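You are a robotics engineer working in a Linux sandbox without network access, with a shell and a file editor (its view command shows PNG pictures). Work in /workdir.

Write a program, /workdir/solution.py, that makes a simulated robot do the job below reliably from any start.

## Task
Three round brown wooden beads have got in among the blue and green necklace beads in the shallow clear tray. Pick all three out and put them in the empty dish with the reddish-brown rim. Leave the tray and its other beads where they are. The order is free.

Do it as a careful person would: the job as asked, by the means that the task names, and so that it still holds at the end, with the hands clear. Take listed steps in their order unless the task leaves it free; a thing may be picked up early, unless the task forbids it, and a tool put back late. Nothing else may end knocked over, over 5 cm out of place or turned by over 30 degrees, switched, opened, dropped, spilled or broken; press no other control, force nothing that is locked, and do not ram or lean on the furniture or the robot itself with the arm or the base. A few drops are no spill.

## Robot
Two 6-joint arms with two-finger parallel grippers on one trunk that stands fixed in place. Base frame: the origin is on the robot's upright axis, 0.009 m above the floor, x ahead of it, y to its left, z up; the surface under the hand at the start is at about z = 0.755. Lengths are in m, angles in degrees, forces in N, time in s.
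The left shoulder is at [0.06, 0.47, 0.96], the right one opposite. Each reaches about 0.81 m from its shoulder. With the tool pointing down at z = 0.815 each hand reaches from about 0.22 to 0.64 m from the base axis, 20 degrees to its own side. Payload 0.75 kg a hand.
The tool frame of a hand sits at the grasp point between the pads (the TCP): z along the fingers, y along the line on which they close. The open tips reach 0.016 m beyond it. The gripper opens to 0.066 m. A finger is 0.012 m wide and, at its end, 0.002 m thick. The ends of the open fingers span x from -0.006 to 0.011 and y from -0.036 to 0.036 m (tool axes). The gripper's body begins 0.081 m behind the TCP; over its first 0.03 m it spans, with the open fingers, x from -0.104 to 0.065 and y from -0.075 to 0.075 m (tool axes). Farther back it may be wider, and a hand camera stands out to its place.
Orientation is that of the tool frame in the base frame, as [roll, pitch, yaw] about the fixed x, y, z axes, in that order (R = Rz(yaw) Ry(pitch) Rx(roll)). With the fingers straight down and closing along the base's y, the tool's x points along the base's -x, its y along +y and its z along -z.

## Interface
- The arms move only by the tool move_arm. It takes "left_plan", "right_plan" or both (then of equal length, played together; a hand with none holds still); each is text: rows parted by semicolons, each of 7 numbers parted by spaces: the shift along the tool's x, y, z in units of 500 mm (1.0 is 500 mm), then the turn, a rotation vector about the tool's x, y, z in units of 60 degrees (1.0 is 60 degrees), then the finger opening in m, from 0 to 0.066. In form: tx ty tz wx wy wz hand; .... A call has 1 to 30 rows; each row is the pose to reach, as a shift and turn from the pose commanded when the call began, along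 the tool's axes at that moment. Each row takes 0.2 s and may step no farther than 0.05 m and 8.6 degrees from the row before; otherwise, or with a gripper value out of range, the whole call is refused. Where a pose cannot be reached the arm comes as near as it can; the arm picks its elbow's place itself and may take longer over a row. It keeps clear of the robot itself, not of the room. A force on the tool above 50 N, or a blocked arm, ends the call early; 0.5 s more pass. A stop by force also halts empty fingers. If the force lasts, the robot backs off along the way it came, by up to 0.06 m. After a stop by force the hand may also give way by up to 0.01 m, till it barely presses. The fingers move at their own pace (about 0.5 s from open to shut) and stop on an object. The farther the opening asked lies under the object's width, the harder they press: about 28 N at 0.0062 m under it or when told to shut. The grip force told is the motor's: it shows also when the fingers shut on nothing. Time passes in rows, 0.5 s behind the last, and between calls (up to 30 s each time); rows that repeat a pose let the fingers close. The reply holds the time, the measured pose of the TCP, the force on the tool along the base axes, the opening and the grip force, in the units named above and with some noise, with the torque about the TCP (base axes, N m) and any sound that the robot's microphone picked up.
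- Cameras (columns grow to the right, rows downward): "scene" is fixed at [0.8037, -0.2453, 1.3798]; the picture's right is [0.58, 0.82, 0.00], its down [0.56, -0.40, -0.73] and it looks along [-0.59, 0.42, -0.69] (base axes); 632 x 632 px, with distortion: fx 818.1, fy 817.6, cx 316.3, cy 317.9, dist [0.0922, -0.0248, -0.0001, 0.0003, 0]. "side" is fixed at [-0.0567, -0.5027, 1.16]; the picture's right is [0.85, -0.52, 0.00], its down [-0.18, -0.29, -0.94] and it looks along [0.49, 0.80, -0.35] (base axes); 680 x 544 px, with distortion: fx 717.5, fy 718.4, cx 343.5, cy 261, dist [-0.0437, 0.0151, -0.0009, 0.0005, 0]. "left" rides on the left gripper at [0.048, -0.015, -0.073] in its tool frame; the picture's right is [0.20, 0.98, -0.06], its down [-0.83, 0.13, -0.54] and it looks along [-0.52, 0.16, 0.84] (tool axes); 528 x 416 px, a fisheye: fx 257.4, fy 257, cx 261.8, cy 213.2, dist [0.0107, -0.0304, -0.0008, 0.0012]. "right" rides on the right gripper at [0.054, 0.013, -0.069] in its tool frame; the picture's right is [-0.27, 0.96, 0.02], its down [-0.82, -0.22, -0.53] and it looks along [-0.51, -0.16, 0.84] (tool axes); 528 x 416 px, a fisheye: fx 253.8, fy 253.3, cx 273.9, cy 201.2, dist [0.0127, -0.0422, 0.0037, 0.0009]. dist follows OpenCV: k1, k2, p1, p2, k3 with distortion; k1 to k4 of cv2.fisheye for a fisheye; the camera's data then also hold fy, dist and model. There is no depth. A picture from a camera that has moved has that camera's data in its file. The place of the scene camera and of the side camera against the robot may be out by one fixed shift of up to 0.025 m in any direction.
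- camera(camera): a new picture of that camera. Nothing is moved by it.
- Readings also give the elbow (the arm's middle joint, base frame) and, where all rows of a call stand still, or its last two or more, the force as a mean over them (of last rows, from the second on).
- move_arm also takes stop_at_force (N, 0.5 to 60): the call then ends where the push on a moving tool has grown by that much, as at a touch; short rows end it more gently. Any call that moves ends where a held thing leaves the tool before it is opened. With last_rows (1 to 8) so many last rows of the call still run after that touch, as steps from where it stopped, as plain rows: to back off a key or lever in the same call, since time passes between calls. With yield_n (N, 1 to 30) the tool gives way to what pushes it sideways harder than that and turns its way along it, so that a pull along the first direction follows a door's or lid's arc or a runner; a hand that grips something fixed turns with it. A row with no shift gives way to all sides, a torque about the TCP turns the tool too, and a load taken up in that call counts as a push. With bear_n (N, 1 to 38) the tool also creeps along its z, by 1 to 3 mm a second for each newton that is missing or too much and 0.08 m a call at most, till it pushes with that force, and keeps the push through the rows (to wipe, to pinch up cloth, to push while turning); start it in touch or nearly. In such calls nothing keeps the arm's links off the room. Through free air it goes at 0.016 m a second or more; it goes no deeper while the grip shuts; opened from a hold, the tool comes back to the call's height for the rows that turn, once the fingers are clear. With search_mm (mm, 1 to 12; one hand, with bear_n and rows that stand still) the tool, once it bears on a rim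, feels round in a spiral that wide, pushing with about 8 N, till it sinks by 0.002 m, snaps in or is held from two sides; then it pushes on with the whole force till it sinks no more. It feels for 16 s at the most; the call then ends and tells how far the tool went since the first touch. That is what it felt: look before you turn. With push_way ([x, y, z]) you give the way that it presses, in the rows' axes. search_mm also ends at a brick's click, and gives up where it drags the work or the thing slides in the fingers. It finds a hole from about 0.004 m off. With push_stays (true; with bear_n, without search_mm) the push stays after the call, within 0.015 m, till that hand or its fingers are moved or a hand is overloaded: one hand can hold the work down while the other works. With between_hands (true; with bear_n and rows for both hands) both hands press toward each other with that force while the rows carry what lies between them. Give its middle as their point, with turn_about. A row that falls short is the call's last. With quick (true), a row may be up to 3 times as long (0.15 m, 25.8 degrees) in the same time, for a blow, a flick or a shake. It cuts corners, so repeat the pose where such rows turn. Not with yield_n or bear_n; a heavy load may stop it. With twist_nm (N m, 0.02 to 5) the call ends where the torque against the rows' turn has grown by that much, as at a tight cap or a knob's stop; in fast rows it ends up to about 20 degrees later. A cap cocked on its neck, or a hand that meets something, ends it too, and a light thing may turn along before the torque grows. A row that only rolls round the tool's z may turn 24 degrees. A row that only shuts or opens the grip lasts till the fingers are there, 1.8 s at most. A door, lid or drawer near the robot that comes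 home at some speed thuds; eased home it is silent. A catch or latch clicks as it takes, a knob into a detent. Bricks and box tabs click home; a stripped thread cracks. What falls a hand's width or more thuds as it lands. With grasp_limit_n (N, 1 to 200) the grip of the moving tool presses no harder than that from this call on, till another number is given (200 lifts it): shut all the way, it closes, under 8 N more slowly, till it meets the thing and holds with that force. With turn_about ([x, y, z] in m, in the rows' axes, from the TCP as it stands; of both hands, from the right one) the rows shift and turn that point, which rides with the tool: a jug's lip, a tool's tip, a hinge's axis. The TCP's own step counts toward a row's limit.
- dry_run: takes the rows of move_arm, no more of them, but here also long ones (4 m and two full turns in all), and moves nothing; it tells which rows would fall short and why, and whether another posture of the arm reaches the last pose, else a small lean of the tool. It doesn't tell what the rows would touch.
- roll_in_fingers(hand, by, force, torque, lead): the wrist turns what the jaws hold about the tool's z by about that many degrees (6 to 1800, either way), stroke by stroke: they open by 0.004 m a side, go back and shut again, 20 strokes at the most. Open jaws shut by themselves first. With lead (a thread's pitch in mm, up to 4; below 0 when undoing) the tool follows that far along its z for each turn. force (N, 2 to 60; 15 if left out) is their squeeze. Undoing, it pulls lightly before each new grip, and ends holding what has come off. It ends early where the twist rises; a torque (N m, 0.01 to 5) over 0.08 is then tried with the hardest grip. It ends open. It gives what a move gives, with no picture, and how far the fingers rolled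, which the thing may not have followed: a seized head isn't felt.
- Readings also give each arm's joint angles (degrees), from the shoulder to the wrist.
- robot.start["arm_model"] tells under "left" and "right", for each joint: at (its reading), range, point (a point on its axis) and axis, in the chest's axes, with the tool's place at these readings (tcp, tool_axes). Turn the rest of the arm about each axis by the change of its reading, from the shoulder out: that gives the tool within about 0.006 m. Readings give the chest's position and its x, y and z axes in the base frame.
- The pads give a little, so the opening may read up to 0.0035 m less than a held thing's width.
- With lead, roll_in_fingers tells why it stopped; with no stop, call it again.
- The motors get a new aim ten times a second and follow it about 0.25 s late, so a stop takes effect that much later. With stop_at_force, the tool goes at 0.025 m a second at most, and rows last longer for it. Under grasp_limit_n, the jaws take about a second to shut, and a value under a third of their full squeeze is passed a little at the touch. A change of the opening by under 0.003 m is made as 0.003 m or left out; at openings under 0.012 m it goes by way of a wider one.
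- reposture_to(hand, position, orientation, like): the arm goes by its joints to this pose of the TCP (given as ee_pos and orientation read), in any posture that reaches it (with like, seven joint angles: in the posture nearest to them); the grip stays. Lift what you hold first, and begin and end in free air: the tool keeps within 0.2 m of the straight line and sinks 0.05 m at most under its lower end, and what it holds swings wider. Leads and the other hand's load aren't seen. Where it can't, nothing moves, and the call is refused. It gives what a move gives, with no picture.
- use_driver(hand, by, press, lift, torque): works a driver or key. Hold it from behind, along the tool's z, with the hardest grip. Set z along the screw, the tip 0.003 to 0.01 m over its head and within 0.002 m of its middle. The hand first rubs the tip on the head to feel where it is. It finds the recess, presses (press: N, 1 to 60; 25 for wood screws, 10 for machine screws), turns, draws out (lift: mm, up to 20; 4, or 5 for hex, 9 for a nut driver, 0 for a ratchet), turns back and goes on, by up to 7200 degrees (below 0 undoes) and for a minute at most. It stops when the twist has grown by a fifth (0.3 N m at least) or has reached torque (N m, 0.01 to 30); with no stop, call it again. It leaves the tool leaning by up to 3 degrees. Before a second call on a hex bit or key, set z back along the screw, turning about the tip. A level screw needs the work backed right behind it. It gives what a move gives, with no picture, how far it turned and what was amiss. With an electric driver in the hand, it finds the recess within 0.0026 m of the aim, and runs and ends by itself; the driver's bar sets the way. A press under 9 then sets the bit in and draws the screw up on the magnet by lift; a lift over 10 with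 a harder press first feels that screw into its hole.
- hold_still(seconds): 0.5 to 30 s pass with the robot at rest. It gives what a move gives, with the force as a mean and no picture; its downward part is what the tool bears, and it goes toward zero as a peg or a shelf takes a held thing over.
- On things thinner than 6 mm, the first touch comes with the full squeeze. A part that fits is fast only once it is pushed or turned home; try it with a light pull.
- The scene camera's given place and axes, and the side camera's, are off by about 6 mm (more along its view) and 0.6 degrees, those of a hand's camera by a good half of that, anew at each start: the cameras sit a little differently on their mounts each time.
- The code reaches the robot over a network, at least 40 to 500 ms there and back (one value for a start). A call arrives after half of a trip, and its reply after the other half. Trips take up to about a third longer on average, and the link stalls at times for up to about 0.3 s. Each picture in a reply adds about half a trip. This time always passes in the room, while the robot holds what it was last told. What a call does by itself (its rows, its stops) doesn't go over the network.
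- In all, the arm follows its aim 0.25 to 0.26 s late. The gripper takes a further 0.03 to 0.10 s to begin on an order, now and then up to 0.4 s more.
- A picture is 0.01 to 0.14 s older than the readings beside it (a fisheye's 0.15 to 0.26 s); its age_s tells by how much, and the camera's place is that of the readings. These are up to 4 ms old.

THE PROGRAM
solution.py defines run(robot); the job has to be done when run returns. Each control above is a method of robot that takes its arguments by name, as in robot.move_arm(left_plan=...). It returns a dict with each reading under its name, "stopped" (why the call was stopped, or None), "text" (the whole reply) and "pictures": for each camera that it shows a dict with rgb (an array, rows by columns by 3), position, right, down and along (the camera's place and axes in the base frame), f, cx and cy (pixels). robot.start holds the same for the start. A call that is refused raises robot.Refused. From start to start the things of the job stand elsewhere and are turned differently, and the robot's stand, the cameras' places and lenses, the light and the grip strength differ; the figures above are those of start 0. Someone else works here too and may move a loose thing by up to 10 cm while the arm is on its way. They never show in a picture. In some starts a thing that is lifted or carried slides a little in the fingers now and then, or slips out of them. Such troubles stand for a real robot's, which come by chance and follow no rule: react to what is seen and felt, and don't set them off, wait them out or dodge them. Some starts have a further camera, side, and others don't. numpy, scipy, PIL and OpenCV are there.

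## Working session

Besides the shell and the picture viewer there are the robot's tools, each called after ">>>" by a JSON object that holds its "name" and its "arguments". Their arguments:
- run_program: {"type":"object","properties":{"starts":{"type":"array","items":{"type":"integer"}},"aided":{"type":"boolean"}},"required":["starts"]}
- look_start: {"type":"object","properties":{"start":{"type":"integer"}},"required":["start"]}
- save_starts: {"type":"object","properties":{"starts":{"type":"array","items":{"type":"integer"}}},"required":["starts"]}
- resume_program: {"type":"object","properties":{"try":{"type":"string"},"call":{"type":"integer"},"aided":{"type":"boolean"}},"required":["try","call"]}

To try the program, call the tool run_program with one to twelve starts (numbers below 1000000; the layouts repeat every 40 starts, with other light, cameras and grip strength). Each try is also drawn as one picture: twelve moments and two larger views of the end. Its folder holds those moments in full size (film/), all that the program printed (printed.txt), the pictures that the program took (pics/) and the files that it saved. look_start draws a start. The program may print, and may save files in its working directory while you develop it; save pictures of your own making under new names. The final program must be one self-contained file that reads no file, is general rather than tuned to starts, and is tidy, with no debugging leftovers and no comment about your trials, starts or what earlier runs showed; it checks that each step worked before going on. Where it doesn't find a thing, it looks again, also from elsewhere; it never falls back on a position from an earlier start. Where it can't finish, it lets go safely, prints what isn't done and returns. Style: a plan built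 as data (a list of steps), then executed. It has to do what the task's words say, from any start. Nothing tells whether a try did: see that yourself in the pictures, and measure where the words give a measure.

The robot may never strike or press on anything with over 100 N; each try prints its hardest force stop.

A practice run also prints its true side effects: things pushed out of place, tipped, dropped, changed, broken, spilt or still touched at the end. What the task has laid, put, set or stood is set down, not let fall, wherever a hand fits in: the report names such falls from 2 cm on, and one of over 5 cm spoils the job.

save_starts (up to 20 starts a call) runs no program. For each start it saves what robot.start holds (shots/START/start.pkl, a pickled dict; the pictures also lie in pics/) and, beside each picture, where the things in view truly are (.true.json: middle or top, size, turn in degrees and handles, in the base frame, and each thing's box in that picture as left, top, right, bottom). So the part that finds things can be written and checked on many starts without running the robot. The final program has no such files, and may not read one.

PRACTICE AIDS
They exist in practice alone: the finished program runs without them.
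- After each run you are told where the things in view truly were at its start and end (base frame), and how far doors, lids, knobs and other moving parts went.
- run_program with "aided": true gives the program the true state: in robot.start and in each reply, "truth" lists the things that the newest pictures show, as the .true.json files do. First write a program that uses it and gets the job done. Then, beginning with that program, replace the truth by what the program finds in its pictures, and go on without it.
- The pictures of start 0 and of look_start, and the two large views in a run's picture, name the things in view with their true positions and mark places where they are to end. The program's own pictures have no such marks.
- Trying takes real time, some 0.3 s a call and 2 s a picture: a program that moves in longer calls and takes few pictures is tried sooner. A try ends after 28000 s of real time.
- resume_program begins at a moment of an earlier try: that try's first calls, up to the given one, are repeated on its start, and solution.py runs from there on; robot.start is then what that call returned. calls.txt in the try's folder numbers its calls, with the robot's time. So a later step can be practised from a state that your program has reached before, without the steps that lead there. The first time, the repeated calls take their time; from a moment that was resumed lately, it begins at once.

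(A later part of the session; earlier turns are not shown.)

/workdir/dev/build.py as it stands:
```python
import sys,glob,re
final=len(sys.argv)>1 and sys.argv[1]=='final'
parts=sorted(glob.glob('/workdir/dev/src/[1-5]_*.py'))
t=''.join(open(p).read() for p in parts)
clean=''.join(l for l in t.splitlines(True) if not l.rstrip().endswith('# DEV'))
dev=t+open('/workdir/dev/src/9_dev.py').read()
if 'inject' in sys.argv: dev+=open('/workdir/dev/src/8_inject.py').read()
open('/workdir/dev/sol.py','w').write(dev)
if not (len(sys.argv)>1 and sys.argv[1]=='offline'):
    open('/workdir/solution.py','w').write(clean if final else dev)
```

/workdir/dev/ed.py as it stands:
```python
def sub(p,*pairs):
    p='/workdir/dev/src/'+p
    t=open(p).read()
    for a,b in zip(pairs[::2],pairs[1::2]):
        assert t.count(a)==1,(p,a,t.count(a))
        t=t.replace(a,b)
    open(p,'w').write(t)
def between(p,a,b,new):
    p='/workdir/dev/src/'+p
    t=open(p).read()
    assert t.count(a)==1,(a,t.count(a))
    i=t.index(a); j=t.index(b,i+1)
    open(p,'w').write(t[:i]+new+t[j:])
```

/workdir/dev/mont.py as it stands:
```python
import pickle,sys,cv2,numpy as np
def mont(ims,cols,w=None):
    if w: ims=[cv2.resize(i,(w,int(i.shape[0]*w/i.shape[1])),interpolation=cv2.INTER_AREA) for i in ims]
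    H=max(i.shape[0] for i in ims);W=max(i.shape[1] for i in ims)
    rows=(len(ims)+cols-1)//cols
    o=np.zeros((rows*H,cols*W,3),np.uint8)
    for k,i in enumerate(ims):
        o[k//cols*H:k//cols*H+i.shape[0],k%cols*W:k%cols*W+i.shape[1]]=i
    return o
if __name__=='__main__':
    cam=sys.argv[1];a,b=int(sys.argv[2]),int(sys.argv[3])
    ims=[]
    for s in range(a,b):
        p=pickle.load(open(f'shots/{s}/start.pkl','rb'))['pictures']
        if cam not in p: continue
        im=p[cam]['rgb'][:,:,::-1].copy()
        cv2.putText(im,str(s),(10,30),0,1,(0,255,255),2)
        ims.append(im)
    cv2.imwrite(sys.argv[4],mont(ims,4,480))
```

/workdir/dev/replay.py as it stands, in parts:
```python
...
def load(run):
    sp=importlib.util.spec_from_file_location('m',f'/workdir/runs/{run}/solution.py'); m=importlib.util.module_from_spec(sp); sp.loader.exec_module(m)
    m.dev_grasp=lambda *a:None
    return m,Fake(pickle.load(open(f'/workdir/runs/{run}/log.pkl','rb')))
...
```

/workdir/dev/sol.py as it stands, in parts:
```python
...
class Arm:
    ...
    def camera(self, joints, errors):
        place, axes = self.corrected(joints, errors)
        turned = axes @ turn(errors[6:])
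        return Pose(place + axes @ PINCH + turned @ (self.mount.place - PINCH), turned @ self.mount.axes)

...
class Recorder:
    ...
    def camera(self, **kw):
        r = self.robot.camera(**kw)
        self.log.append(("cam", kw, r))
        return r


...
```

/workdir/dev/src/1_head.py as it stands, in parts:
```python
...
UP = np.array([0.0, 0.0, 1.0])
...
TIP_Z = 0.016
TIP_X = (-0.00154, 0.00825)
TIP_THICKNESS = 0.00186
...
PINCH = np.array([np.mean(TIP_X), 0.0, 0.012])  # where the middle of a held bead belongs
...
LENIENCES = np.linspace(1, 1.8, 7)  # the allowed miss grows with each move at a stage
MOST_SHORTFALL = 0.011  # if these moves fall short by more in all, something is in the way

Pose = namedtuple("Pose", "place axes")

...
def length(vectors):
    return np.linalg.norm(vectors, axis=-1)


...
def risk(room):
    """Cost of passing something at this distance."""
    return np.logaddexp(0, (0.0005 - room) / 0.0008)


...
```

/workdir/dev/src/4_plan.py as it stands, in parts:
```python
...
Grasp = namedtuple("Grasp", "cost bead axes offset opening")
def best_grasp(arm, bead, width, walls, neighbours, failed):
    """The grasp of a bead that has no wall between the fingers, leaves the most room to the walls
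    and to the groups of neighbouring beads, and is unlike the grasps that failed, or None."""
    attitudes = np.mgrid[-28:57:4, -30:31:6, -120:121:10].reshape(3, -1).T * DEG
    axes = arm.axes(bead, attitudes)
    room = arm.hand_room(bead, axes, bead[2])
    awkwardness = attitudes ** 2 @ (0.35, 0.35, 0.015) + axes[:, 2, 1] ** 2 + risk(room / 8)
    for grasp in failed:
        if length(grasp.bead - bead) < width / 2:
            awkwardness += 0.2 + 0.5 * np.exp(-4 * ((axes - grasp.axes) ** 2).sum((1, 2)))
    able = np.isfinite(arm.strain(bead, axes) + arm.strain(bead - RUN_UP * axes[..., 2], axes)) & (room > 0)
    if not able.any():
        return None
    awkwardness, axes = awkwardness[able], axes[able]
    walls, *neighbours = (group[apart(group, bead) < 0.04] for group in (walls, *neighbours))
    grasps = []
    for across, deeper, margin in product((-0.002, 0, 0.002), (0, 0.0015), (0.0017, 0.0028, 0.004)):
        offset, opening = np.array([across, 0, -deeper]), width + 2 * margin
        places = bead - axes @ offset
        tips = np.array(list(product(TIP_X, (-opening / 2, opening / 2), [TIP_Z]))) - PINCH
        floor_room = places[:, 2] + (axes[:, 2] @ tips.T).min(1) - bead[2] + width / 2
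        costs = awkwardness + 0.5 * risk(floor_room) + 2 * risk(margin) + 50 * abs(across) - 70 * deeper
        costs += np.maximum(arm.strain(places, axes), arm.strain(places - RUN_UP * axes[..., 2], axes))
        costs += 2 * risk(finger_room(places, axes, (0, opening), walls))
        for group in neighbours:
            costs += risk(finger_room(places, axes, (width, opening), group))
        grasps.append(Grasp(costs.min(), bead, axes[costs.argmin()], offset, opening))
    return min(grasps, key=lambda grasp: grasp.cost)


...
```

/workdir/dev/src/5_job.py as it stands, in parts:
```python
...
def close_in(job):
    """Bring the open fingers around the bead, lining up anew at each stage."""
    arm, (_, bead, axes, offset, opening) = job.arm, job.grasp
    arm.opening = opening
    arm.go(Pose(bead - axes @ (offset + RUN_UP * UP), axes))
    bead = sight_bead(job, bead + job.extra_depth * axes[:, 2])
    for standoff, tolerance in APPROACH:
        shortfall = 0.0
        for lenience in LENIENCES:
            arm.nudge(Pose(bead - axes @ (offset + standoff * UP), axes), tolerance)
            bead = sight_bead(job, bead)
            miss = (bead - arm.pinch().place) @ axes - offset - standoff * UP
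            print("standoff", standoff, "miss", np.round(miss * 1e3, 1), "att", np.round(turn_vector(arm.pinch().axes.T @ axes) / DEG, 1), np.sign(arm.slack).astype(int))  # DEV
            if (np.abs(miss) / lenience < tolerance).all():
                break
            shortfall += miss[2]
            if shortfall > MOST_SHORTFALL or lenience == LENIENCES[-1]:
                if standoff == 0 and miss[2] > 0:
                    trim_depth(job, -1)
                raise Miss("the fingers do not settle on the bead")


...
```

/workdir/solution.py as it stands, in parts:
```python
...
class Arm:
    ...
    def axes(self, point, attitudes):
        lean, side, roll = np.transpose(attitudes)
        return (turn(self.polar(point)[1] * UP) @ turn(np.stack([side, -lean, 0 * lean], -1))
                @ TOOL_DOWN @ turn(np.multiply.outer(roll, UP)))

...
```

```bash
cd /workdir/dev && python - <<'E'
from ed import *
sub('4_plan.py',
'''        tips = np.array(list(product(TIP_X, (-opening / 2, opening / 2), [TIP_Z]))) - PINCH
''','''        outside = opening / 2 + TIP_THICKNESS
        tips = np.array(list(product(TIP_X, (-outside, outside), [TIP_Z]))) - PINCH
''',
'0.5 * risk(floor_room)','risk(floor_room)',
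'''        grasps.append(Grasp(costs.min(), bead, axes[costs.argmin()], offset, opening))
''','''        best = costs.argmin()
        off_the_floor = min(floor_room[best], 0) * UP @ axes[best]
        grasps.append(Grasp(costs[best], bead, axes[best], offset + off_the_floor, opening))
''',
'''leaves the most room to the walls
    and to the groups''','''leaves the most room to the floor, the walls
    and the groups''')
sub('1_head.py',
'''MOST_SHORTFALL = 0.011  # if these moves fall short by more in all, something is in the way
''','''MOST_SHORTFALL = 0.011  # if these moves fall short by more in all, something is in the way
MOST_PUSH = 0.004  # a bead that shifts farther in a stage is being pushed, so it is not followed any more
''')
sub('5_job.py',
'''        shortfall = 0.0
''','''        shortfall, resting = 0.0, bead
''',
'''            if (np.abs(miss) / lenience < tolerance).all():
''','''            if length(bead - resting) > MOST_PUSH:
                lenience = LENIENCES[-1]
            if (np.abs(miss) / lenience < tolerance).all():
''')
E
python build.py && cd .. && python -c "import solution" && diff <(grep -v "# DEV" solution.py | head -1342) dev/final_031.py | head -60
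```

```text
70d69
< MOST_PUSH = 0.004  # a bead that shifts farther in a stage is being pushed, so it is not followed any more
851,852c850,851
<     """The grasp of a bead that has no wall between the fingers, leaves the most room to the floor, the walls
<     and the groups of neighbouring beads, and is unlike the grasps that failed, or None."""
---
>     """The grasp of a bead that has no wall between the fingers, leaves the most room to the walls
>     and to the groups of neighbouring beads, and is unlike the grasps that failed, or None."""
869,870c868
<         outside = opening / 2 + TIP_THICKNESS
<         tips = np.array(list(product(TIP_X, (-outside, outside), [TIP_Z]))) - PINCH
---
>         tips = np.array(list(product(TIP_X, (-opening / 2, opening / 2), [TIP_Z]))) - PINCH
872c870
<         costs = awkwardness + risk(floor_room) + 2 * risk(margin) + 50 * abs(across) - 70 * deeper
---
>         costs = awkwardness + 0.5 * risk(floor_room) + 2 * risk(margin) + 50 * abs(across) - 70 * deeper
877,879c875
<         best = costs.argmin()
<         off_the_floor = min(floor_room[best], 0) * UP @ axes[best]
<         grasps.append(Grasp(costs[best], bead, axes[best], offset + off_the_floor, opening))
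---
>         grasps.append(Grasp(costs.min(), bead, axes[costs.argmin()], offset, opening))
1147c1143
<         shortfall, resting = 0.0, bead
---
>         shortfall = 0.0
1152,1153d1147
<             if length(bead - resting) > MOST_PUSH:
<                 lenience = LENIENCES[-1]
1342d1335
< 
```

>>> {"name": "run_program", "arguments": {"starts": [540004,700004,700032,810009,560004,561204,562432,563609]}}

```text
start 540004: the program ran to its end; ended at 377 s after 174 calls; force stops 0; side effects: none; picture: runs/033_start540004/film.png
truly, at the start (base frame, m): wooden bead middle [0.667, 0.123, 0.796], turned 11.0 degrees; sorting dish top [0.458, -0.067, 0.789], turned 42.0 degrees; wooden bead middle [0.651, 0.081, 0.796], turned 130.0 degrees; wooden bead middle [0.632, 0.097, 0.796], turned 130.0 degrees; bead tray middle [0.656, 0.099, 0.793], turned 147.0 degrees; sorting dish middle [0.458, -0.067, 0.798], turned 42.0 degrees; large pearl bead middle [0.564, 0.26, 0.795], turned 0.0 degrees; large pearl bead middle [0.572, 0.269, 0.795], turned 74.0 degrees; large pearl bead middle [0.568, 0.282, 0.795], turned -37.0 degrees; pearl dish middle [0.578, 0.272, 0.798], turned -111.0 degrees; large pearl bead middle [0.588, 0.255, 0.795], turned 148.0 degrees; large pearl bead middle [0.585, 0.267, 0.795], turned -175.0 degrees; large pearl bead middle [0.581, 0.28, 0.795], turned -138.0 degrees; large pearl bead middle [0.576, 0.292, 0.795], turned 0.0 degrees; large pearl bead middle [0.598, 0.265, 0.795], turned -74.0 degrees; large pearl bead middle [0.593, 0.277, 0.795], turned -37.0 degrees
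truly, at the end (base frame, m): wooden bead middle [0.457, -0.062, 0.798], turned -95.0 degrees; sorting dish top [0.462, -0.073, 0.789], turned 42.0 degrees; wooden bead middle [0.485, -0.073, 0.798], turned 140.0 degrees; wooden bead middle [0.459, -0.098, 0.798], turned 117.0 degrees; bead tray middle [0.657, 0.098, 0.793], turned 146.0 degrees; arm of the pliers middle [0.638, -0.487, 0.79], turned to 0.0 degrees (shut 0.0, open 30.0); large pearl bead middle [0.568, 0.282, 0.795], turned -37.0 degrees
truly, parts that move: tare key of the scale slides from 0 (shut) to 2 (open) mm: -0 at the start, -0 to -0 on the way, -0 at the end; arm of the pliers turns from 0 (shut) to 30 (open) degrees: 0 at the start, 0 to 0 on the way, 0 at the end
Done: all three wooden beads lie in the dish.
SUMMARY calls 175 time 376.6 cpu 14 []

start 700004: the program ran to its end; ended at 283 s after 166 calls; force stops 0; side effects: none; picture: runs/033_start700004/film.png
truly, at the start (base frame, m): wooden bead middle [0.667, 0.123, 0.796], turned 11.0 degrees; sorting dish top [0.458, -0.067, 0.789], turned 42.0 degrees; wooden bead middle [0.651, 0.081, 0.796], turned 130.0 degrees; wooden bead middle [0.632, 0.097, 0.796], turned 130.0 degrees; bead tray middle [0.656, 0.099, 0.793], turned 147.0 degrees; sorting dish middle [0.458, -0.067, 0.798], turned 42.0 degrees; large pearl bead middle [0.564, 0.26, 0.795], turned 0.0 degrees; large pearl bead middle [0.572, 0.269, 0.795], turned 74.0 degrees; large pearl bead middle [0.568, 0.282, 0.795], turned -37.0 degrees; pearl dish middle [0.578, 0.272, 0.798], turned -111.0 degrees; large pearl bead middle [0.588, 0.255, 0.795], turned 148.0 degrees; large pearl bead middle [0.585, 0.267, 0.795], turned -175.0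 degrees; large pearl bead middle [0.581, 0.28, 0.795], turned -138.0 degrees; large pearl bead middle [0.576, 0.292, 0.795], turned 0.0 degrees; large pearl bead middle [0.598, 0.265, 0.795], turned -74.0 degrees; large pearl bead middle [0.593, 0.277, 0.795], turned -37.0 degrees
truly, at the end (base frame, m): wooden bead middle [0.464, -0.07, 0.798], turned -115.0 degrees; sorting dish top [0.462, -0.071, 0.789], turned 42.0 degrees; wooden bead middle [0.486, -0.07, 0.798], turned 138.0 degrees; wooden bead middle [0.459, -0.097, 0.798], turned 117.0 degrees; bead tray middle [0.655, 0.099, 0.793], turned 147.0 degrees; power key of the scale middle [0.564, 0.52, 0.805], slid to -0.0 (shut 0.0, open 0.002); tare key of the scale middle [0.62, 0.467, 0.805], slid to -0.0 (shut 0.0, open 0.002)
truly, parts that move: power key of the scale slides from 0 (shut) to 2 (open) mm: -0 at the start, -0 to -0 on the way, -0 at the end; tare key of the scale slides from 0 (shut) to 2 (open) mm: -0 at the start, -0 to -0 on the way, -0 at the end
Done: all three wooden beads lie in the dish.
SUMMARY calls 167 time 283.0 cpu 13 []

start 700032: the program ran to its end; ended at 268 s after 153 calls; force stops 0; side effects: bead sea was pushed out of place; picture: runs/033_start700032/film.png
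truly, at the start (base frame, m): wooden bead middle [0.688, 0.213, 0.783], turned 179.0 degrees; sorting dish top [0.524, -0.128, 0.777], turned 166.0 degrees; wooden bead middle [0.708, 0.174, 0.783], turned -178.0 degrees; wooden bead middle [0.671, 0.157, 0.783], turned -73.0 degrees; bead tray middle [0.698, 0.189, 0.781], turned -164.0 degrees; sorting dish middle [0.524, -0.128, 0.786], turned 166.0 degrees; large pearl bead middle [0.583, 0.274, 0.783], turned -8.0 degrees; large pearl bead middle [0.593, 0.282, 0.783], turned 66.0 degrees; large pearl bead middle [0.59, 0.294, 0.783], turned -45.0 degrees; large pearl bead middle [0.605, 0.265, 0.783], turned 140.0 degrees; pearl dish middle [0.598, 0.283, 0.786], turned -119.0 degrees; large pearl bead middle [0.604, 0.278, 0.783], turned 177.0 degrees; large pearl bead middle [0.602, 0.29, 0.783], turned -146.0 degrees; large pearl bead middle [0.599, 0.302, 0.783], turned -8.0 degrees; large pearl bead middle [0.616, 0.273, 0.783], turned -82.0 degrees; large pearl bead middle [0.614, 0.286, 0.783], turned -45.0 degrees
truly, at the end (base frame, m): wooden bead middle [0.526, -0.099, 0.786], turned -134.0 degrees; sorting dish top [0.533, -0.114, 0.777], turned 163.0 degrees; wooden bead middle [0.522, -0.078, 0.786], turned 54.0 degrees; wooden bead middle [0.496, -0.123, 0.786], turned -74.0 degrees; bead tray middle [0.698, 0.189, 0.781], turned -164.0 degrees; power key of the scale middle [0.517, 0.515, 0.793], slid to -0.0 (shut 0.0, open 0.002); tare key of the scale middle [0.538, 0.444, 0.793], slid to -0.0 (shut 0.0, open 0.002); bead scale middle [0.574, 0.493, 0.785], turned -74.0 degrees
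truly, parts that move: power key of the scale slides from 0 (shut) to 2 (open) mm: -0 at the start, -0 to -0 on the way, -0 at the end; tare key of the scale slides from 0 (shut) to 2 (open) mm: -0 at the start, -0 to -0 on the way, -0 at the end
Done: all three wooden beads lie in the dish.
SUMMARY calls 154 time 267.8 cpu 13 []

start 810009: the program ran to its end; ended at 331 s after 170 calls; force stops 0; side effects: none; picture: runs/033_start810009/film.png
truly, at the start (base frame, m): wooden bead middle [0.715, 0.141, 0.88], turned -2.0 degrees; sorting dish top [0.426, -0.044, 0.873], turned 155.0 degrees; wooden bead middle [0.695, 0.182, 0.88], turned 24.0 degrees; wooden bead middle [0.72, 0.195, 0.88], turned -159.0 degrees; bead tray middle [0.704, 0.166, 0.877], turned 15.0 degrees; sorting dish middle [0.426, -0.044, 0.883], turned 155.0 degrees; pearl bead middle [0.579, -0.21, 0.875], turned -41.0 degrees; crystal bead middle [0.589, -0.19, 0.875], turned -51.0 degrees; speckled bead middle [0.587, -0.202, 0.876], turned 60.0 degrees; pearl bead middle [0.582, -0.218, 0.875], turned -115.0 degrees; pearl bead middle [0.588, -0.212, 0.875], turned 97.0 degrees; pearl bead middle [0.595, -0.197, 0.875], turned -152.0 degrees; faceted bead middle [0.582, -0.232, 0.876], turned -14.0 degrees; pearl bead middle [0.596, -0.205, 0.875], turned 134.0 degrees; faceted bead middle [0.602, -0.189, 0.876], turned -14.0 degrees; oval bead middle [0.592, -0.224, 0.878], turned -51.0 degrees
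truly, at the end (base frame, m): wooden bead middle [0.41, -0.027, 0.884], turned 11.0 degrees; sorting dish top [0.429, -0.045, 0.873], turned 155.0 degrees; wooden bead middle [0.449, -0.04, 0.884], turned 22.0 degrees; wooden bead middle [0.414, -0.07, 0.884], turned -167.0 degrees; bead tray middle [0.706, 0.166, 0.877], turned 15.0 degrees; tare key of the scale middle [0.568, 0.513, 0.889], slid to -0.0 (shut 0.0, open 0.002); power key of the scale middle [0.616, 0.573, 0.889], slid to -0.0 (shut 0.0, open 0.002)
truly, parts that move: tare key of the scale slides from 0 (shut) to 2 (open) mm: -0 at the start, -0 to -0 on the way, -0 at the end; power key of the scale slides from 0 (shut) to 2 (open) mm: -0 at the start, -0 to -0 on the way, -0 at the end
Done: all three wooden beads lie in the dish.
SUMMARY calls 171 time 331.2 cpu 13 []

start 560004: the program ran to its end; ended at 299 s after 157 calls; force stops 0; side effects: none; picture: runs/033_start560004/film.png
truly, at the start (base frame, m): wooden bead middle [0.667, 0.123, 0.796], turned 11.0 degrees; sorting dish top [0.458, -0.067, 0.789], turned 42.0 degrees; wooden bead middle [0.651, 0.081, 0.796], turned 130.0 degrees; wooden bead middle [0.632, 0.097, 0.796], turned 130.0 degrees; bead tray middle [0.656, 0.099, 0.793], turned 147.0 degrees; sorting dish middle [0.458, -0.067, 0.798], turned 42.0 degrees; large pearl bead middle [0.563, 0.26, 0.795], turned 0.0 degrees; large pearl bead middle [0.572, 0.27, 0.795], turned 74.0 degrees; large pearl bead middle [0.568, 0.282, 0.795], turned -37.0 degrees; pearl dish middle [0.578, 0.272, 0.798], turned -111.0 degrees; large pearl bead middle [0.588, 0.255, 0.795], turned 148.0 degrees; large pearl bead middle [0.585, 0.267,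 0.795], turned -175.0 degrees; large pearl bead middle [0.58, 0.28, 0.795], turned -138.0 degrees; large pearl bead middle [0.576, 0.292, 0.795], turned 0.0 degrees; large pearl bead middle [0.598, 0.265, 0.795], turned -74.0 degrees; large pearl bead middle [0.593, 0.278, 0.795], turned -37.0 degrees
truly, at the end (base frame, m): wooden bead middle [0.45, -0.053, 0.798], turned -95.0 degrees; sorting dish top [0.461, -0.068, 0.789], turned 42.0 degrees; wooden bead middle [0.483, -0.065, 0.798], turned 139.0 degrees; wooden bead middle [0.459, -0.092, 0.798], turned 118.0 degrees; bead tray middle [0.657, 0.099, 0.793], turned 146.0 degrees; power key of the scale middle [0.564, 0.52, 0.805], slid to -0.0 (shut 0.0, open 0.002); tare key of the scale middle [0.62, 0.467, 0.805], slid to -0.0 (shut 0.0, open 0.002); lid middle [0.591, 0.775, 0.968], turned -56.0 degrees
truly, parts that move: power key of the scale slides from 0 (shut) to 2 (open) mm: -0 at the start, -0 to -0 on the way, -0 at the end; tare key of the scale slides from 0 (shut) to 2 (open) mm: -0 at the start, -0 to -0 on the way, -0 at the end
Done: all three wooden beads lie in the dish.
SUMMARY calls 158 time 298.9 cpu 13 []

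start 561204: the program ran to its end; ended at 290 s after 162 calls; force stops 0; side effects: none; picture: runs/033_start561204/film.png
truly, at the start (base frame, m): wooden bead middle [0.667, 0.123, 0.796], turned 11.0 degrees; sorting dish top [0.458, -0.067, 0.789], turned 42.0 degrees; wooden bead middle [0.651, 0.081, 0.796], turned 130.0 degrees; wooden bead middle [0.632, 0.097, 0.796], turned 130.0 degrees; bead tray middle [0.656, 0.099, 0.793], turned 147.0 degrees; lid middle [0.592, 0.774, 0.968], turned -56.0 degrees; sorting dish middle [0.458, -0.067, 0.798], turned 42.0 degrees; bottle of distilled water middle [0.592, 0.774, 0.879], turned -56.0 degrees; power key of the scale middle [0.564, 0.52, 0.805], slid to -0.0 (shut 0.0, open 0.002)
truly, at the end (base frame, m): wooden bead middle [0.454, -0.062, 0.798], turned -122.0 degrees; sorting dish top [0.459, -0.069, 0.789], turned 42.0 degrees; wooden bead middle [0.481, -0.066, 0.798], turned 129.0 degrees; wooden bead middle [0.455, -0.096, 0.798], turned 159.0 degrees; bead tray middle [0.656, 0.101, 0.793], turned 147.0 degrees; power key of the scale middle [0.564, 0.52, 0.805], slid to -0.0 (shut 0.0, open 0.002)
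truly, parts that move: power key of the scale slides from 0 (shut) to 2 (open) mm: -0 at the start, -0 to -0 on the way, -0 at the end
Done: all three wooden beads lie in the dish.
SUMMARY calls 163 time 290.0 cpu 12 []

start 562432: the program ran to its end; ended at 307 s after 182 calls; force stops 0; side effects: none; picture: runs/033_start562432/film.png
truly, at the start (base frame, m): wooden bead middle [0.539, 0.198, 0.736], turned 179.0 degrees; sorting dish top [0.374, -0.142, 0.73], turned 166.0 degrees; wooden bead middle [0.559, 0.16, 0.736], turned -178.0 degrees; wooden bead middle [0.521, 0.143, 0.736], turned -73.0 degrees; bead tray middle [0.549, 0.175, 0.734], turned -164.0 degrees; large pearl bead middle [0.45, 0.288, 0.736], turned -8.0 degrees; large pearl bead middle [0.462, 0.284, 0.736], turned -82.0 degrees; large pearl bead middle [0.474, 0.28, 0.736], turned 29.0 degrees; large pearl bead middle [0.452, 0.276, 0.736], turned -146.0 degrees; large pearl bead middle [0.441, 0.28, 0.736], turned -45.0 degrees; large pearl bead middle [0.464, 0.272, 0.736], turned -45.0 degrees; tare key of the scale middle [0.389, 0.43, 0.746], slid to -0.0 (shut 0.0, open 0.002); large pearl bead middle [0.476, 0.268, 0.736], turned 103.0 degrees; large pearl bead middle [0.443, 0.268, 0.736], turned 66.0 degrees; large pearl bead middle [0.455, 0.264, 0.736], turned 177.0 degrees; pearl dish middle [0.449, 0.269, 0.738], turned -119.0 degrees
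truly, at the end (base frame, m): wooden bead middle [0.397, -0.156, 0.739], turned -171.0 degrees; sorting dish top [0.376, -0.142, 0.73], turned 166.0 degrees; wooden bead middle [0.364, -0.167, 0.739], turned 169.0 degrees; wooden bead middle [0.372, -0.135, 0.739], turned -20.0 degrees; bead tray middle [0.55, 0.172, 0.734], turned -162.0 degrees; power key of the scale middle [0.368, 0.501, 0.746], slid to -0.0 (shut 0.0, open 0.002); tare key of the scale middle [0.389, 0.43, 0.746], slid to -0.0 (shut 0.0, open 0.002); bead scale middle [0.425, 0.479, 0.738], turned -74.0 degrees; tweezers middle [0.511, -0.378, 0.731], turned -17.0 degrees; leaf of the tweezers middle [0.506, -0.371, 0.731], turned to -0.0 degrees (shut 0.0, open 5.0); pearl bead middle [0.477, -0.302, 0.731], turned -136.0 degrees; large pearl bead middle [0.45, 0.288, 0.736], turned -8.0 degrees; large pearl bead middle [0.441, 0.28, 0.736], turned -45.0 degrees; small crystal bead middle [0.466, -0.291, 0.73], turned -136.0 degrees; large pearl bead middle [0.462, 0.284, 0.736], turned -82.0 degrees; large pearl bead middle [0.452, 0.276, 0.736], turned -146.0 degrees
truly, parts that move: tare key of the scale slides from 0 (shut) to 2 (open) mm: -0 at the start, -0 to -0 on the way, -0 at the end; leaf of the tweezers turns from 0 (shut) to 5 (open) degrees: -0 at the start, -0 to -0 on the way, -0 at the end; power key of the scale slides from 0 (shut) to 2 (open) mm: -0 at the start, -0 to -0 on the way, -0 at the end
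Done: all three wooden beads lie in the dish.
SUMMARY calls 183 time 306.6 cpu 15 []

start 563609: the program ran to its end; ended at 316 s after 170 calls; force stops 0; side effects: none; picture: runs/033_start563609/film.png
truly, at the start (base frame, m): wooden bead middle [0.715, 0.141, 0.88], turned -2.0 degrees; sorting dish top [0.426, -0.044, 0.873], turned 155.0 degrees; wooden bead middle [0.695, 0.182, 0.88], turned 24.0 degrees; wooden bead middle [0.72, 0.195, 0.88], turned -159.0 degrees; bead tray middle [0.704, 0.166, 0.877], turned 15.0 degrees; sorting dish middle [0.426, -0.044, 0.883], turned 155.0 degrees; large pearl bead middle [0.651, 0.339, 0.88], turned 63.0 degrees; large pearl bead middle [0.657, 0.327, 0.88], turned 26.0 degrees; small crystal bead middle [0.578, -0.202, 0.873], turned 134.0 degrees; small crystal bead middle [0.582, -0.195, 0.873], turned 23.0 degrees; large pearl bead middle [0.659, 0.35, 0.88], turned -11.0 degrees; crystal bead middle [0.589, -0.19, 0.875], turned -51.0 degrees; large pearl bead middle [0.664, 0.338, 0.88], turned -75.0 degrees; pearl bead middle [0.579, -0.21, 0.875], turned -41.0 degrees; large pearl bead middle [0.67, 0.326, 0.88], turned 137.0 degrees; large pearl bead middle [0.674, 0.314, 0.88], turned 63.0 degrees
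truly, at the end (base frame, m): wooden bead middle [0.426, -0.031, 0.883], turned 105.0 degrees; sorting dish top [0.426, -0.045, 0.873], turned 154.0 degrees; wooden bead middle [0.451, -0.044, 0.884], turned 10.0 degrees; wooden bead middle [0.411, -0.061, 0.884], turned -166.0 degrees; bead tray middle [0.706, 0.169, 0.877], turned 15.0 degrees; tare key of the scale middle [0.568, 0.513, 0.889], slid to -0.0 (shut 0.0, open 0.002); power key of the scale middle [0.616, 0.573, 0.889], slid to -0.0 (shut 0.0, open 0.002)
truly, parts that move: tare key of the scale slides from 0 (shut) to 2 (open) mm: -0 at the start, -0 to -0 on the way, -0 at the end; power key of the scale slides from 0 (shut) to 2 (open) mm: -0 at the start, -0 to -0 on the way, -0 at the end
Done: all three wooden beads lie in the dish.
SUMMARY calls 171 time 315.4 cpu 14 []
```

View /workdir/runs/033_start700032/film.png

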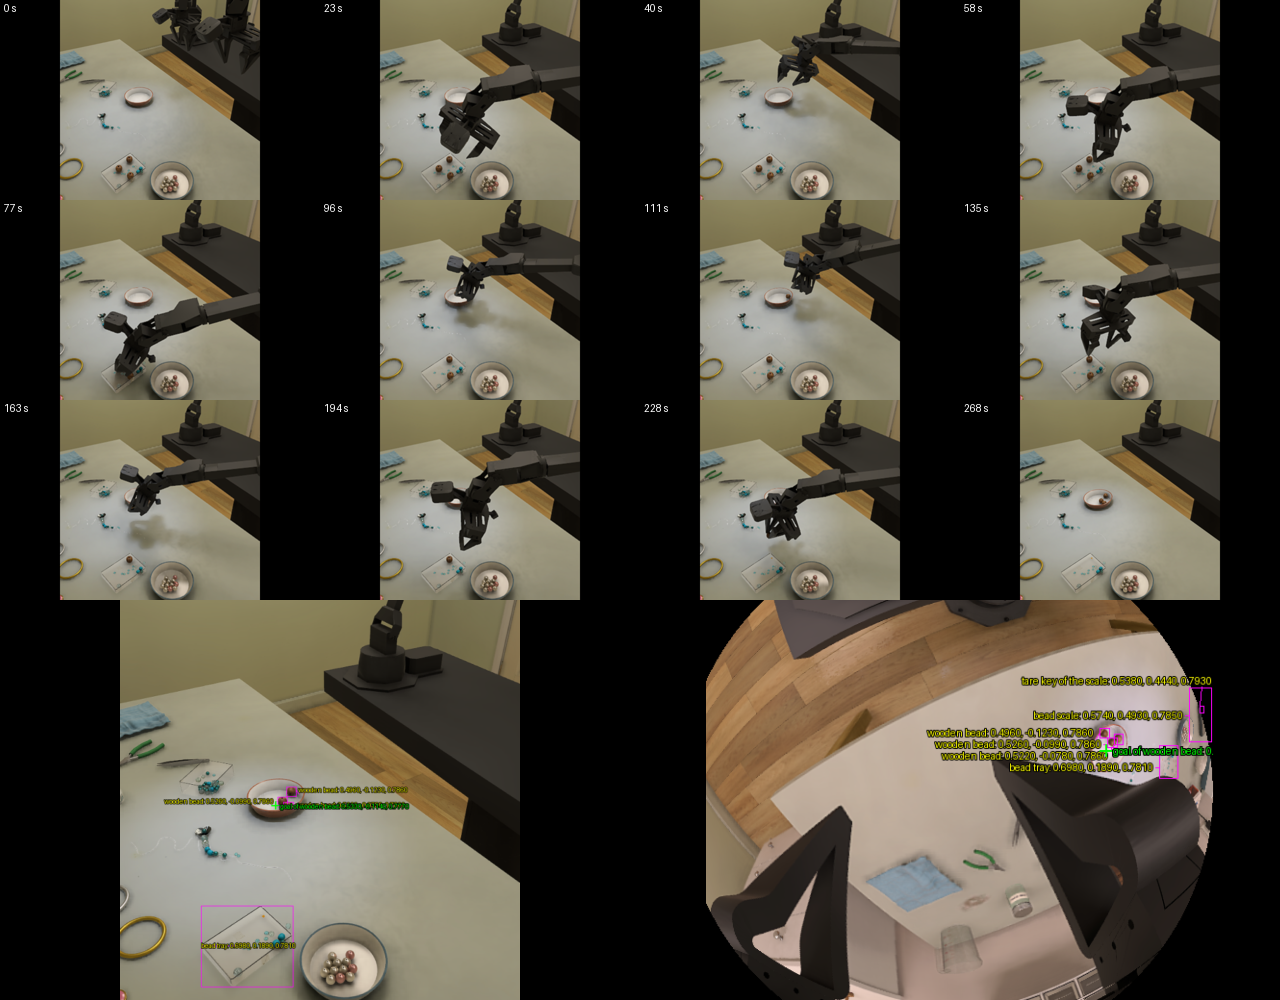

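```bash
cd /workdir/dev && grep -E "grasp cost|^room|standoff|^gap|== (close|lift|carry|lower|let)|^arm|^spot|^rose" ../runs/033_start700032/debug.txt | sed 's/ att .*//' | cut -c1-130
```

```text
arm left [np.float64(0.756), np.float64(0.935)]
grasp cost 4.30 [ 28.  -6. -40.] [2. 0. 0.] open 22.2
grasp cost 3.81 [24.  0. 40.] [2. 0. 0.] open 22.2
grasp cost 0.70 [36. -6. 20.] [2. 0. 0.] open 26.8
room [4.5, 4.0, 4.1]
== close in 29
    sight [-0.4 -0.1 -0.5]     sight [ 0.1  0.1 -0. ] standoff 0.03 miss [ 2.6 -2.2  1.8]
    sight [-0.2 -0.2 -0.1] standoff 0.015 miss [-3.   0.9 -0.3]
    sight [-0.  -0.2  0.2] standoff 0.015 miss [-0.8  0.7 -0.5]
    sight [-0.   0.1 -0.2] standoff 0.007 miss [-0.3  0.3 -0.6]
    sight [ 0.1  0.2 -0. ] standoff 0.0 miss [-0.1  0.2 -0.5]
gap 17.7
== lift 43
rose -0.08
== carry 47
spot [-25.0551   0.     -11.5944] [ 46.  -6. -30.]
== lower 54
== let go 59
grasp cost 5.14 [ 28.  -6. -40.] [2. 0. 0.] open 22.2
grasp cost 3.62 [24. -0. 40.] [2. 0. 0.] open 22.2
room [1.2, -0.8, 30.4]
== close in 73
    sight [-0.  -0.5  0.3]     sight [-0.4  0.2 -0.5] standoff 0.03 miss [ 3.5 -2.3  3. ]
    sight [-0.1  0.1 -0.1] standoff 0.03 miss [ 0.6 -0.4 -1.5]
    sight [0.1 0.1 0. ] standoff 0.015 miss [-0.9 -0.4 -0.4]
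    sight [-0.  -0.1  0. ] standoff 0.007 miss [-1.2 -0.2 -1.8]
    sight [-0.1  0.1 -0.2] standoff 0.0 miss [0.4 0.3 0.1]
gap 18.0
== lift 87
rose -0.39
== carry 91
spot [  0.      11.2023 -11.5803] [ 50.  -6. -30.]
== lower 97
== let go 103
grasp cost 5.32 [ 28.  -6. -40.] [2. 0. 0.] open 22.2
room [-0.7, 4.1, 1000.0]
== close in 117
    sight [-0.  -0.6  0.1]     sight [-0.2 -0.2 -0.2] standoff 0.03 miss [ 0.3 -1.9  1.3]
    sight [ 0.3 -0.   0.3] standoff 0.015 miss [ 0.3 -0.5 -0.6]
    sight [-0.1 -0.  -0.1] standoff 0.007 miss [-2.4 -1.6 -0.6]
    sight [-0.1  0.2 -0.1] standoff 0.007 miss [ 0.9  1.2 -0.7]
    sight [ 0.1 -0.3  0.1] standoff 0.0 miss [ 0.6 -0.2  0.2]
gap 18.5
== lift 131
rose 0.04
== carry 135
spot [-25.0618   0.     -11.581 ] [ 46.  -6. -30.]
== lower 140
== let go 144
```

```bash
cd /workdir/dev && python - <<'E'
import pickle,cv2,numpy as np
from mont import mont
L=pickle.load(open('/workdir/runs/033_start700032/log.pkl','rb'))
cams=[i for i,(k,_,_) in enumerate(L) if k=='cam']; print(cams)
ims=[]
for i in [29,41,44,46,73,81,83,85,88,90,117,134]:
    i=min(cams,key=lambda c:abs(c-i))
    im=L[i][2]['pictures']['left']['rgb'][:,:,::-1]
    c=cv2.resize(im[30:330,120:420],(390,390),interpolation=cv2.INTER_CUBIC)
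    cv2.putText(c,str(i),(5,20),0,.6,(0,0,255),2); ims.append(c)
cv2.imwrite('hand_700032.png',mont(ims,4,None))
E
```

```text
[4, 6, 8, 10, 12, 14, 16, 18, 20, 22, 24, 26, 28, 30, 32, 34, 36, 38, 40, 42, 44, 46, 55, 64, 66, 68, 70, 72, 74, 76, 78, 80, 82, 84, 86, 88, 90, 98, 108, 110, 112, 114, 116, 118, 120, 122, 124, 126, 128, 130, 132, 134, 141, 149, 151]
```

View /workdir/dev/hand_700032.png

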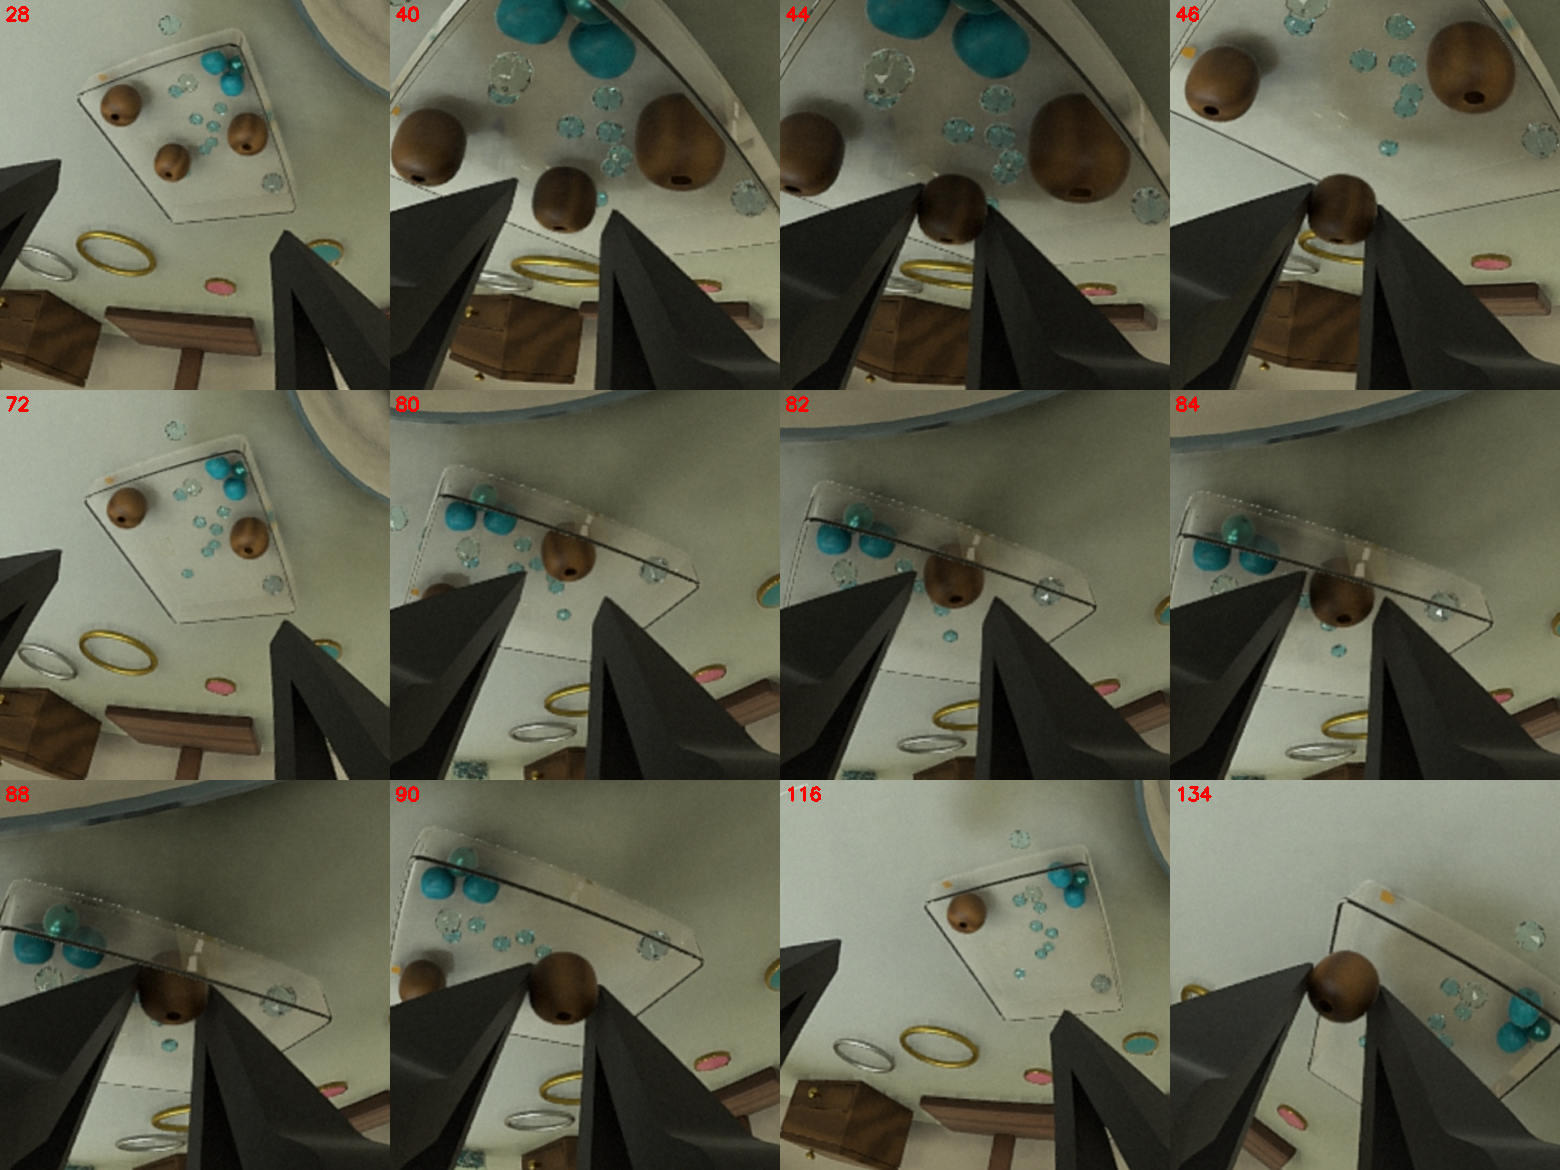

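```bash
cd /workdir/runs/033_start700032 && ls film && python - <<'E'
import cv2,glob,numpy as np
f=sorted(glob.glob('film/*'))
a,b=[cv2.imread(x)[:,120:520] for x in (f[0],f[-1])]
d=np.clip(np.abs(a.astype(int)-b)*4,0,255).astype(np.uint8)
z=lambda i:cv2.resize(i[100:400,0:300],None,fx=2.2,fy=2.2,interpolation=cv2.INTER_CUBIC)
y=lambda i:cv2.resize(i[285:395,75:185],(660,660),interpolation=cv2.INTER_CUBIC)
cv2.imwrite('/workdir/dev/diff_700032.png',np.vstack([np.hstack([z(a),z(b),z(d)]),np.hstack([y(a),y(b),y(d)])]))
E
grep -rl "sea" /workdir/shots/*/pics/*.true.json /workdir/start0 2>/dev/null | head -3; grep -n "!!" debug.txt | head
```

```text
00_0s.png
01_23s.png
02_40s.png
03_58s.png
04_77s.png
05_96s.png
06_111s.png
07_135s.png
08_163s.png
09_194s.png
10_228s.png
11_268s.png
```

View /workdir/dev/diff_700032.png

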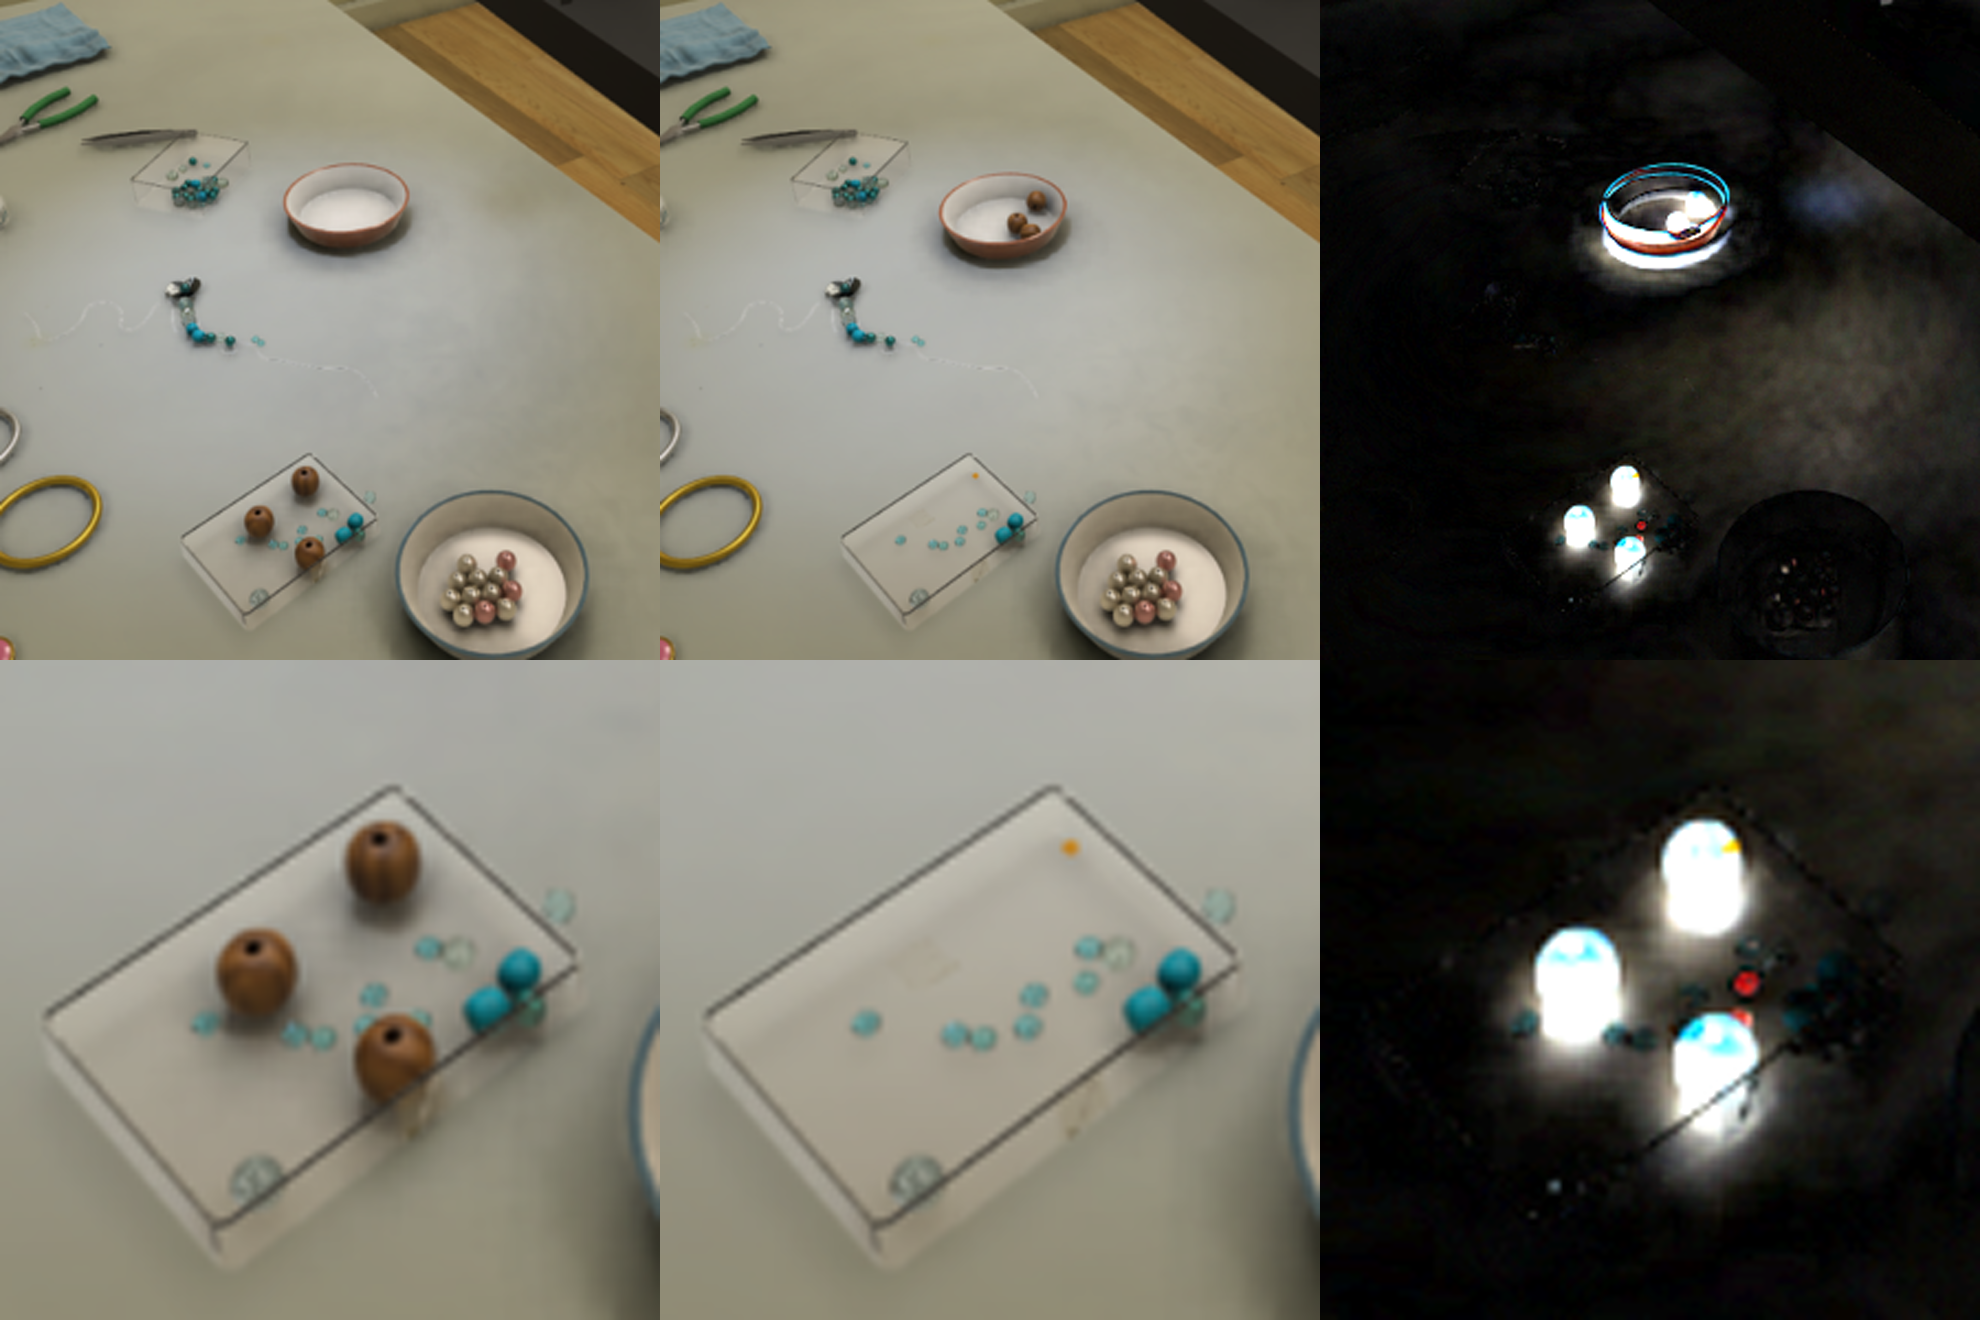

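```bash
cd /workdir && cat > solution.py <<'E'
import pickle
def run(robot):
    out = [robot.camera(camera=c).get("truth") for c in ("scene", "left", "right")]
    pickle.dump(out, open("truth.pkl", "wb"))
E
```

```text
(no output)
```

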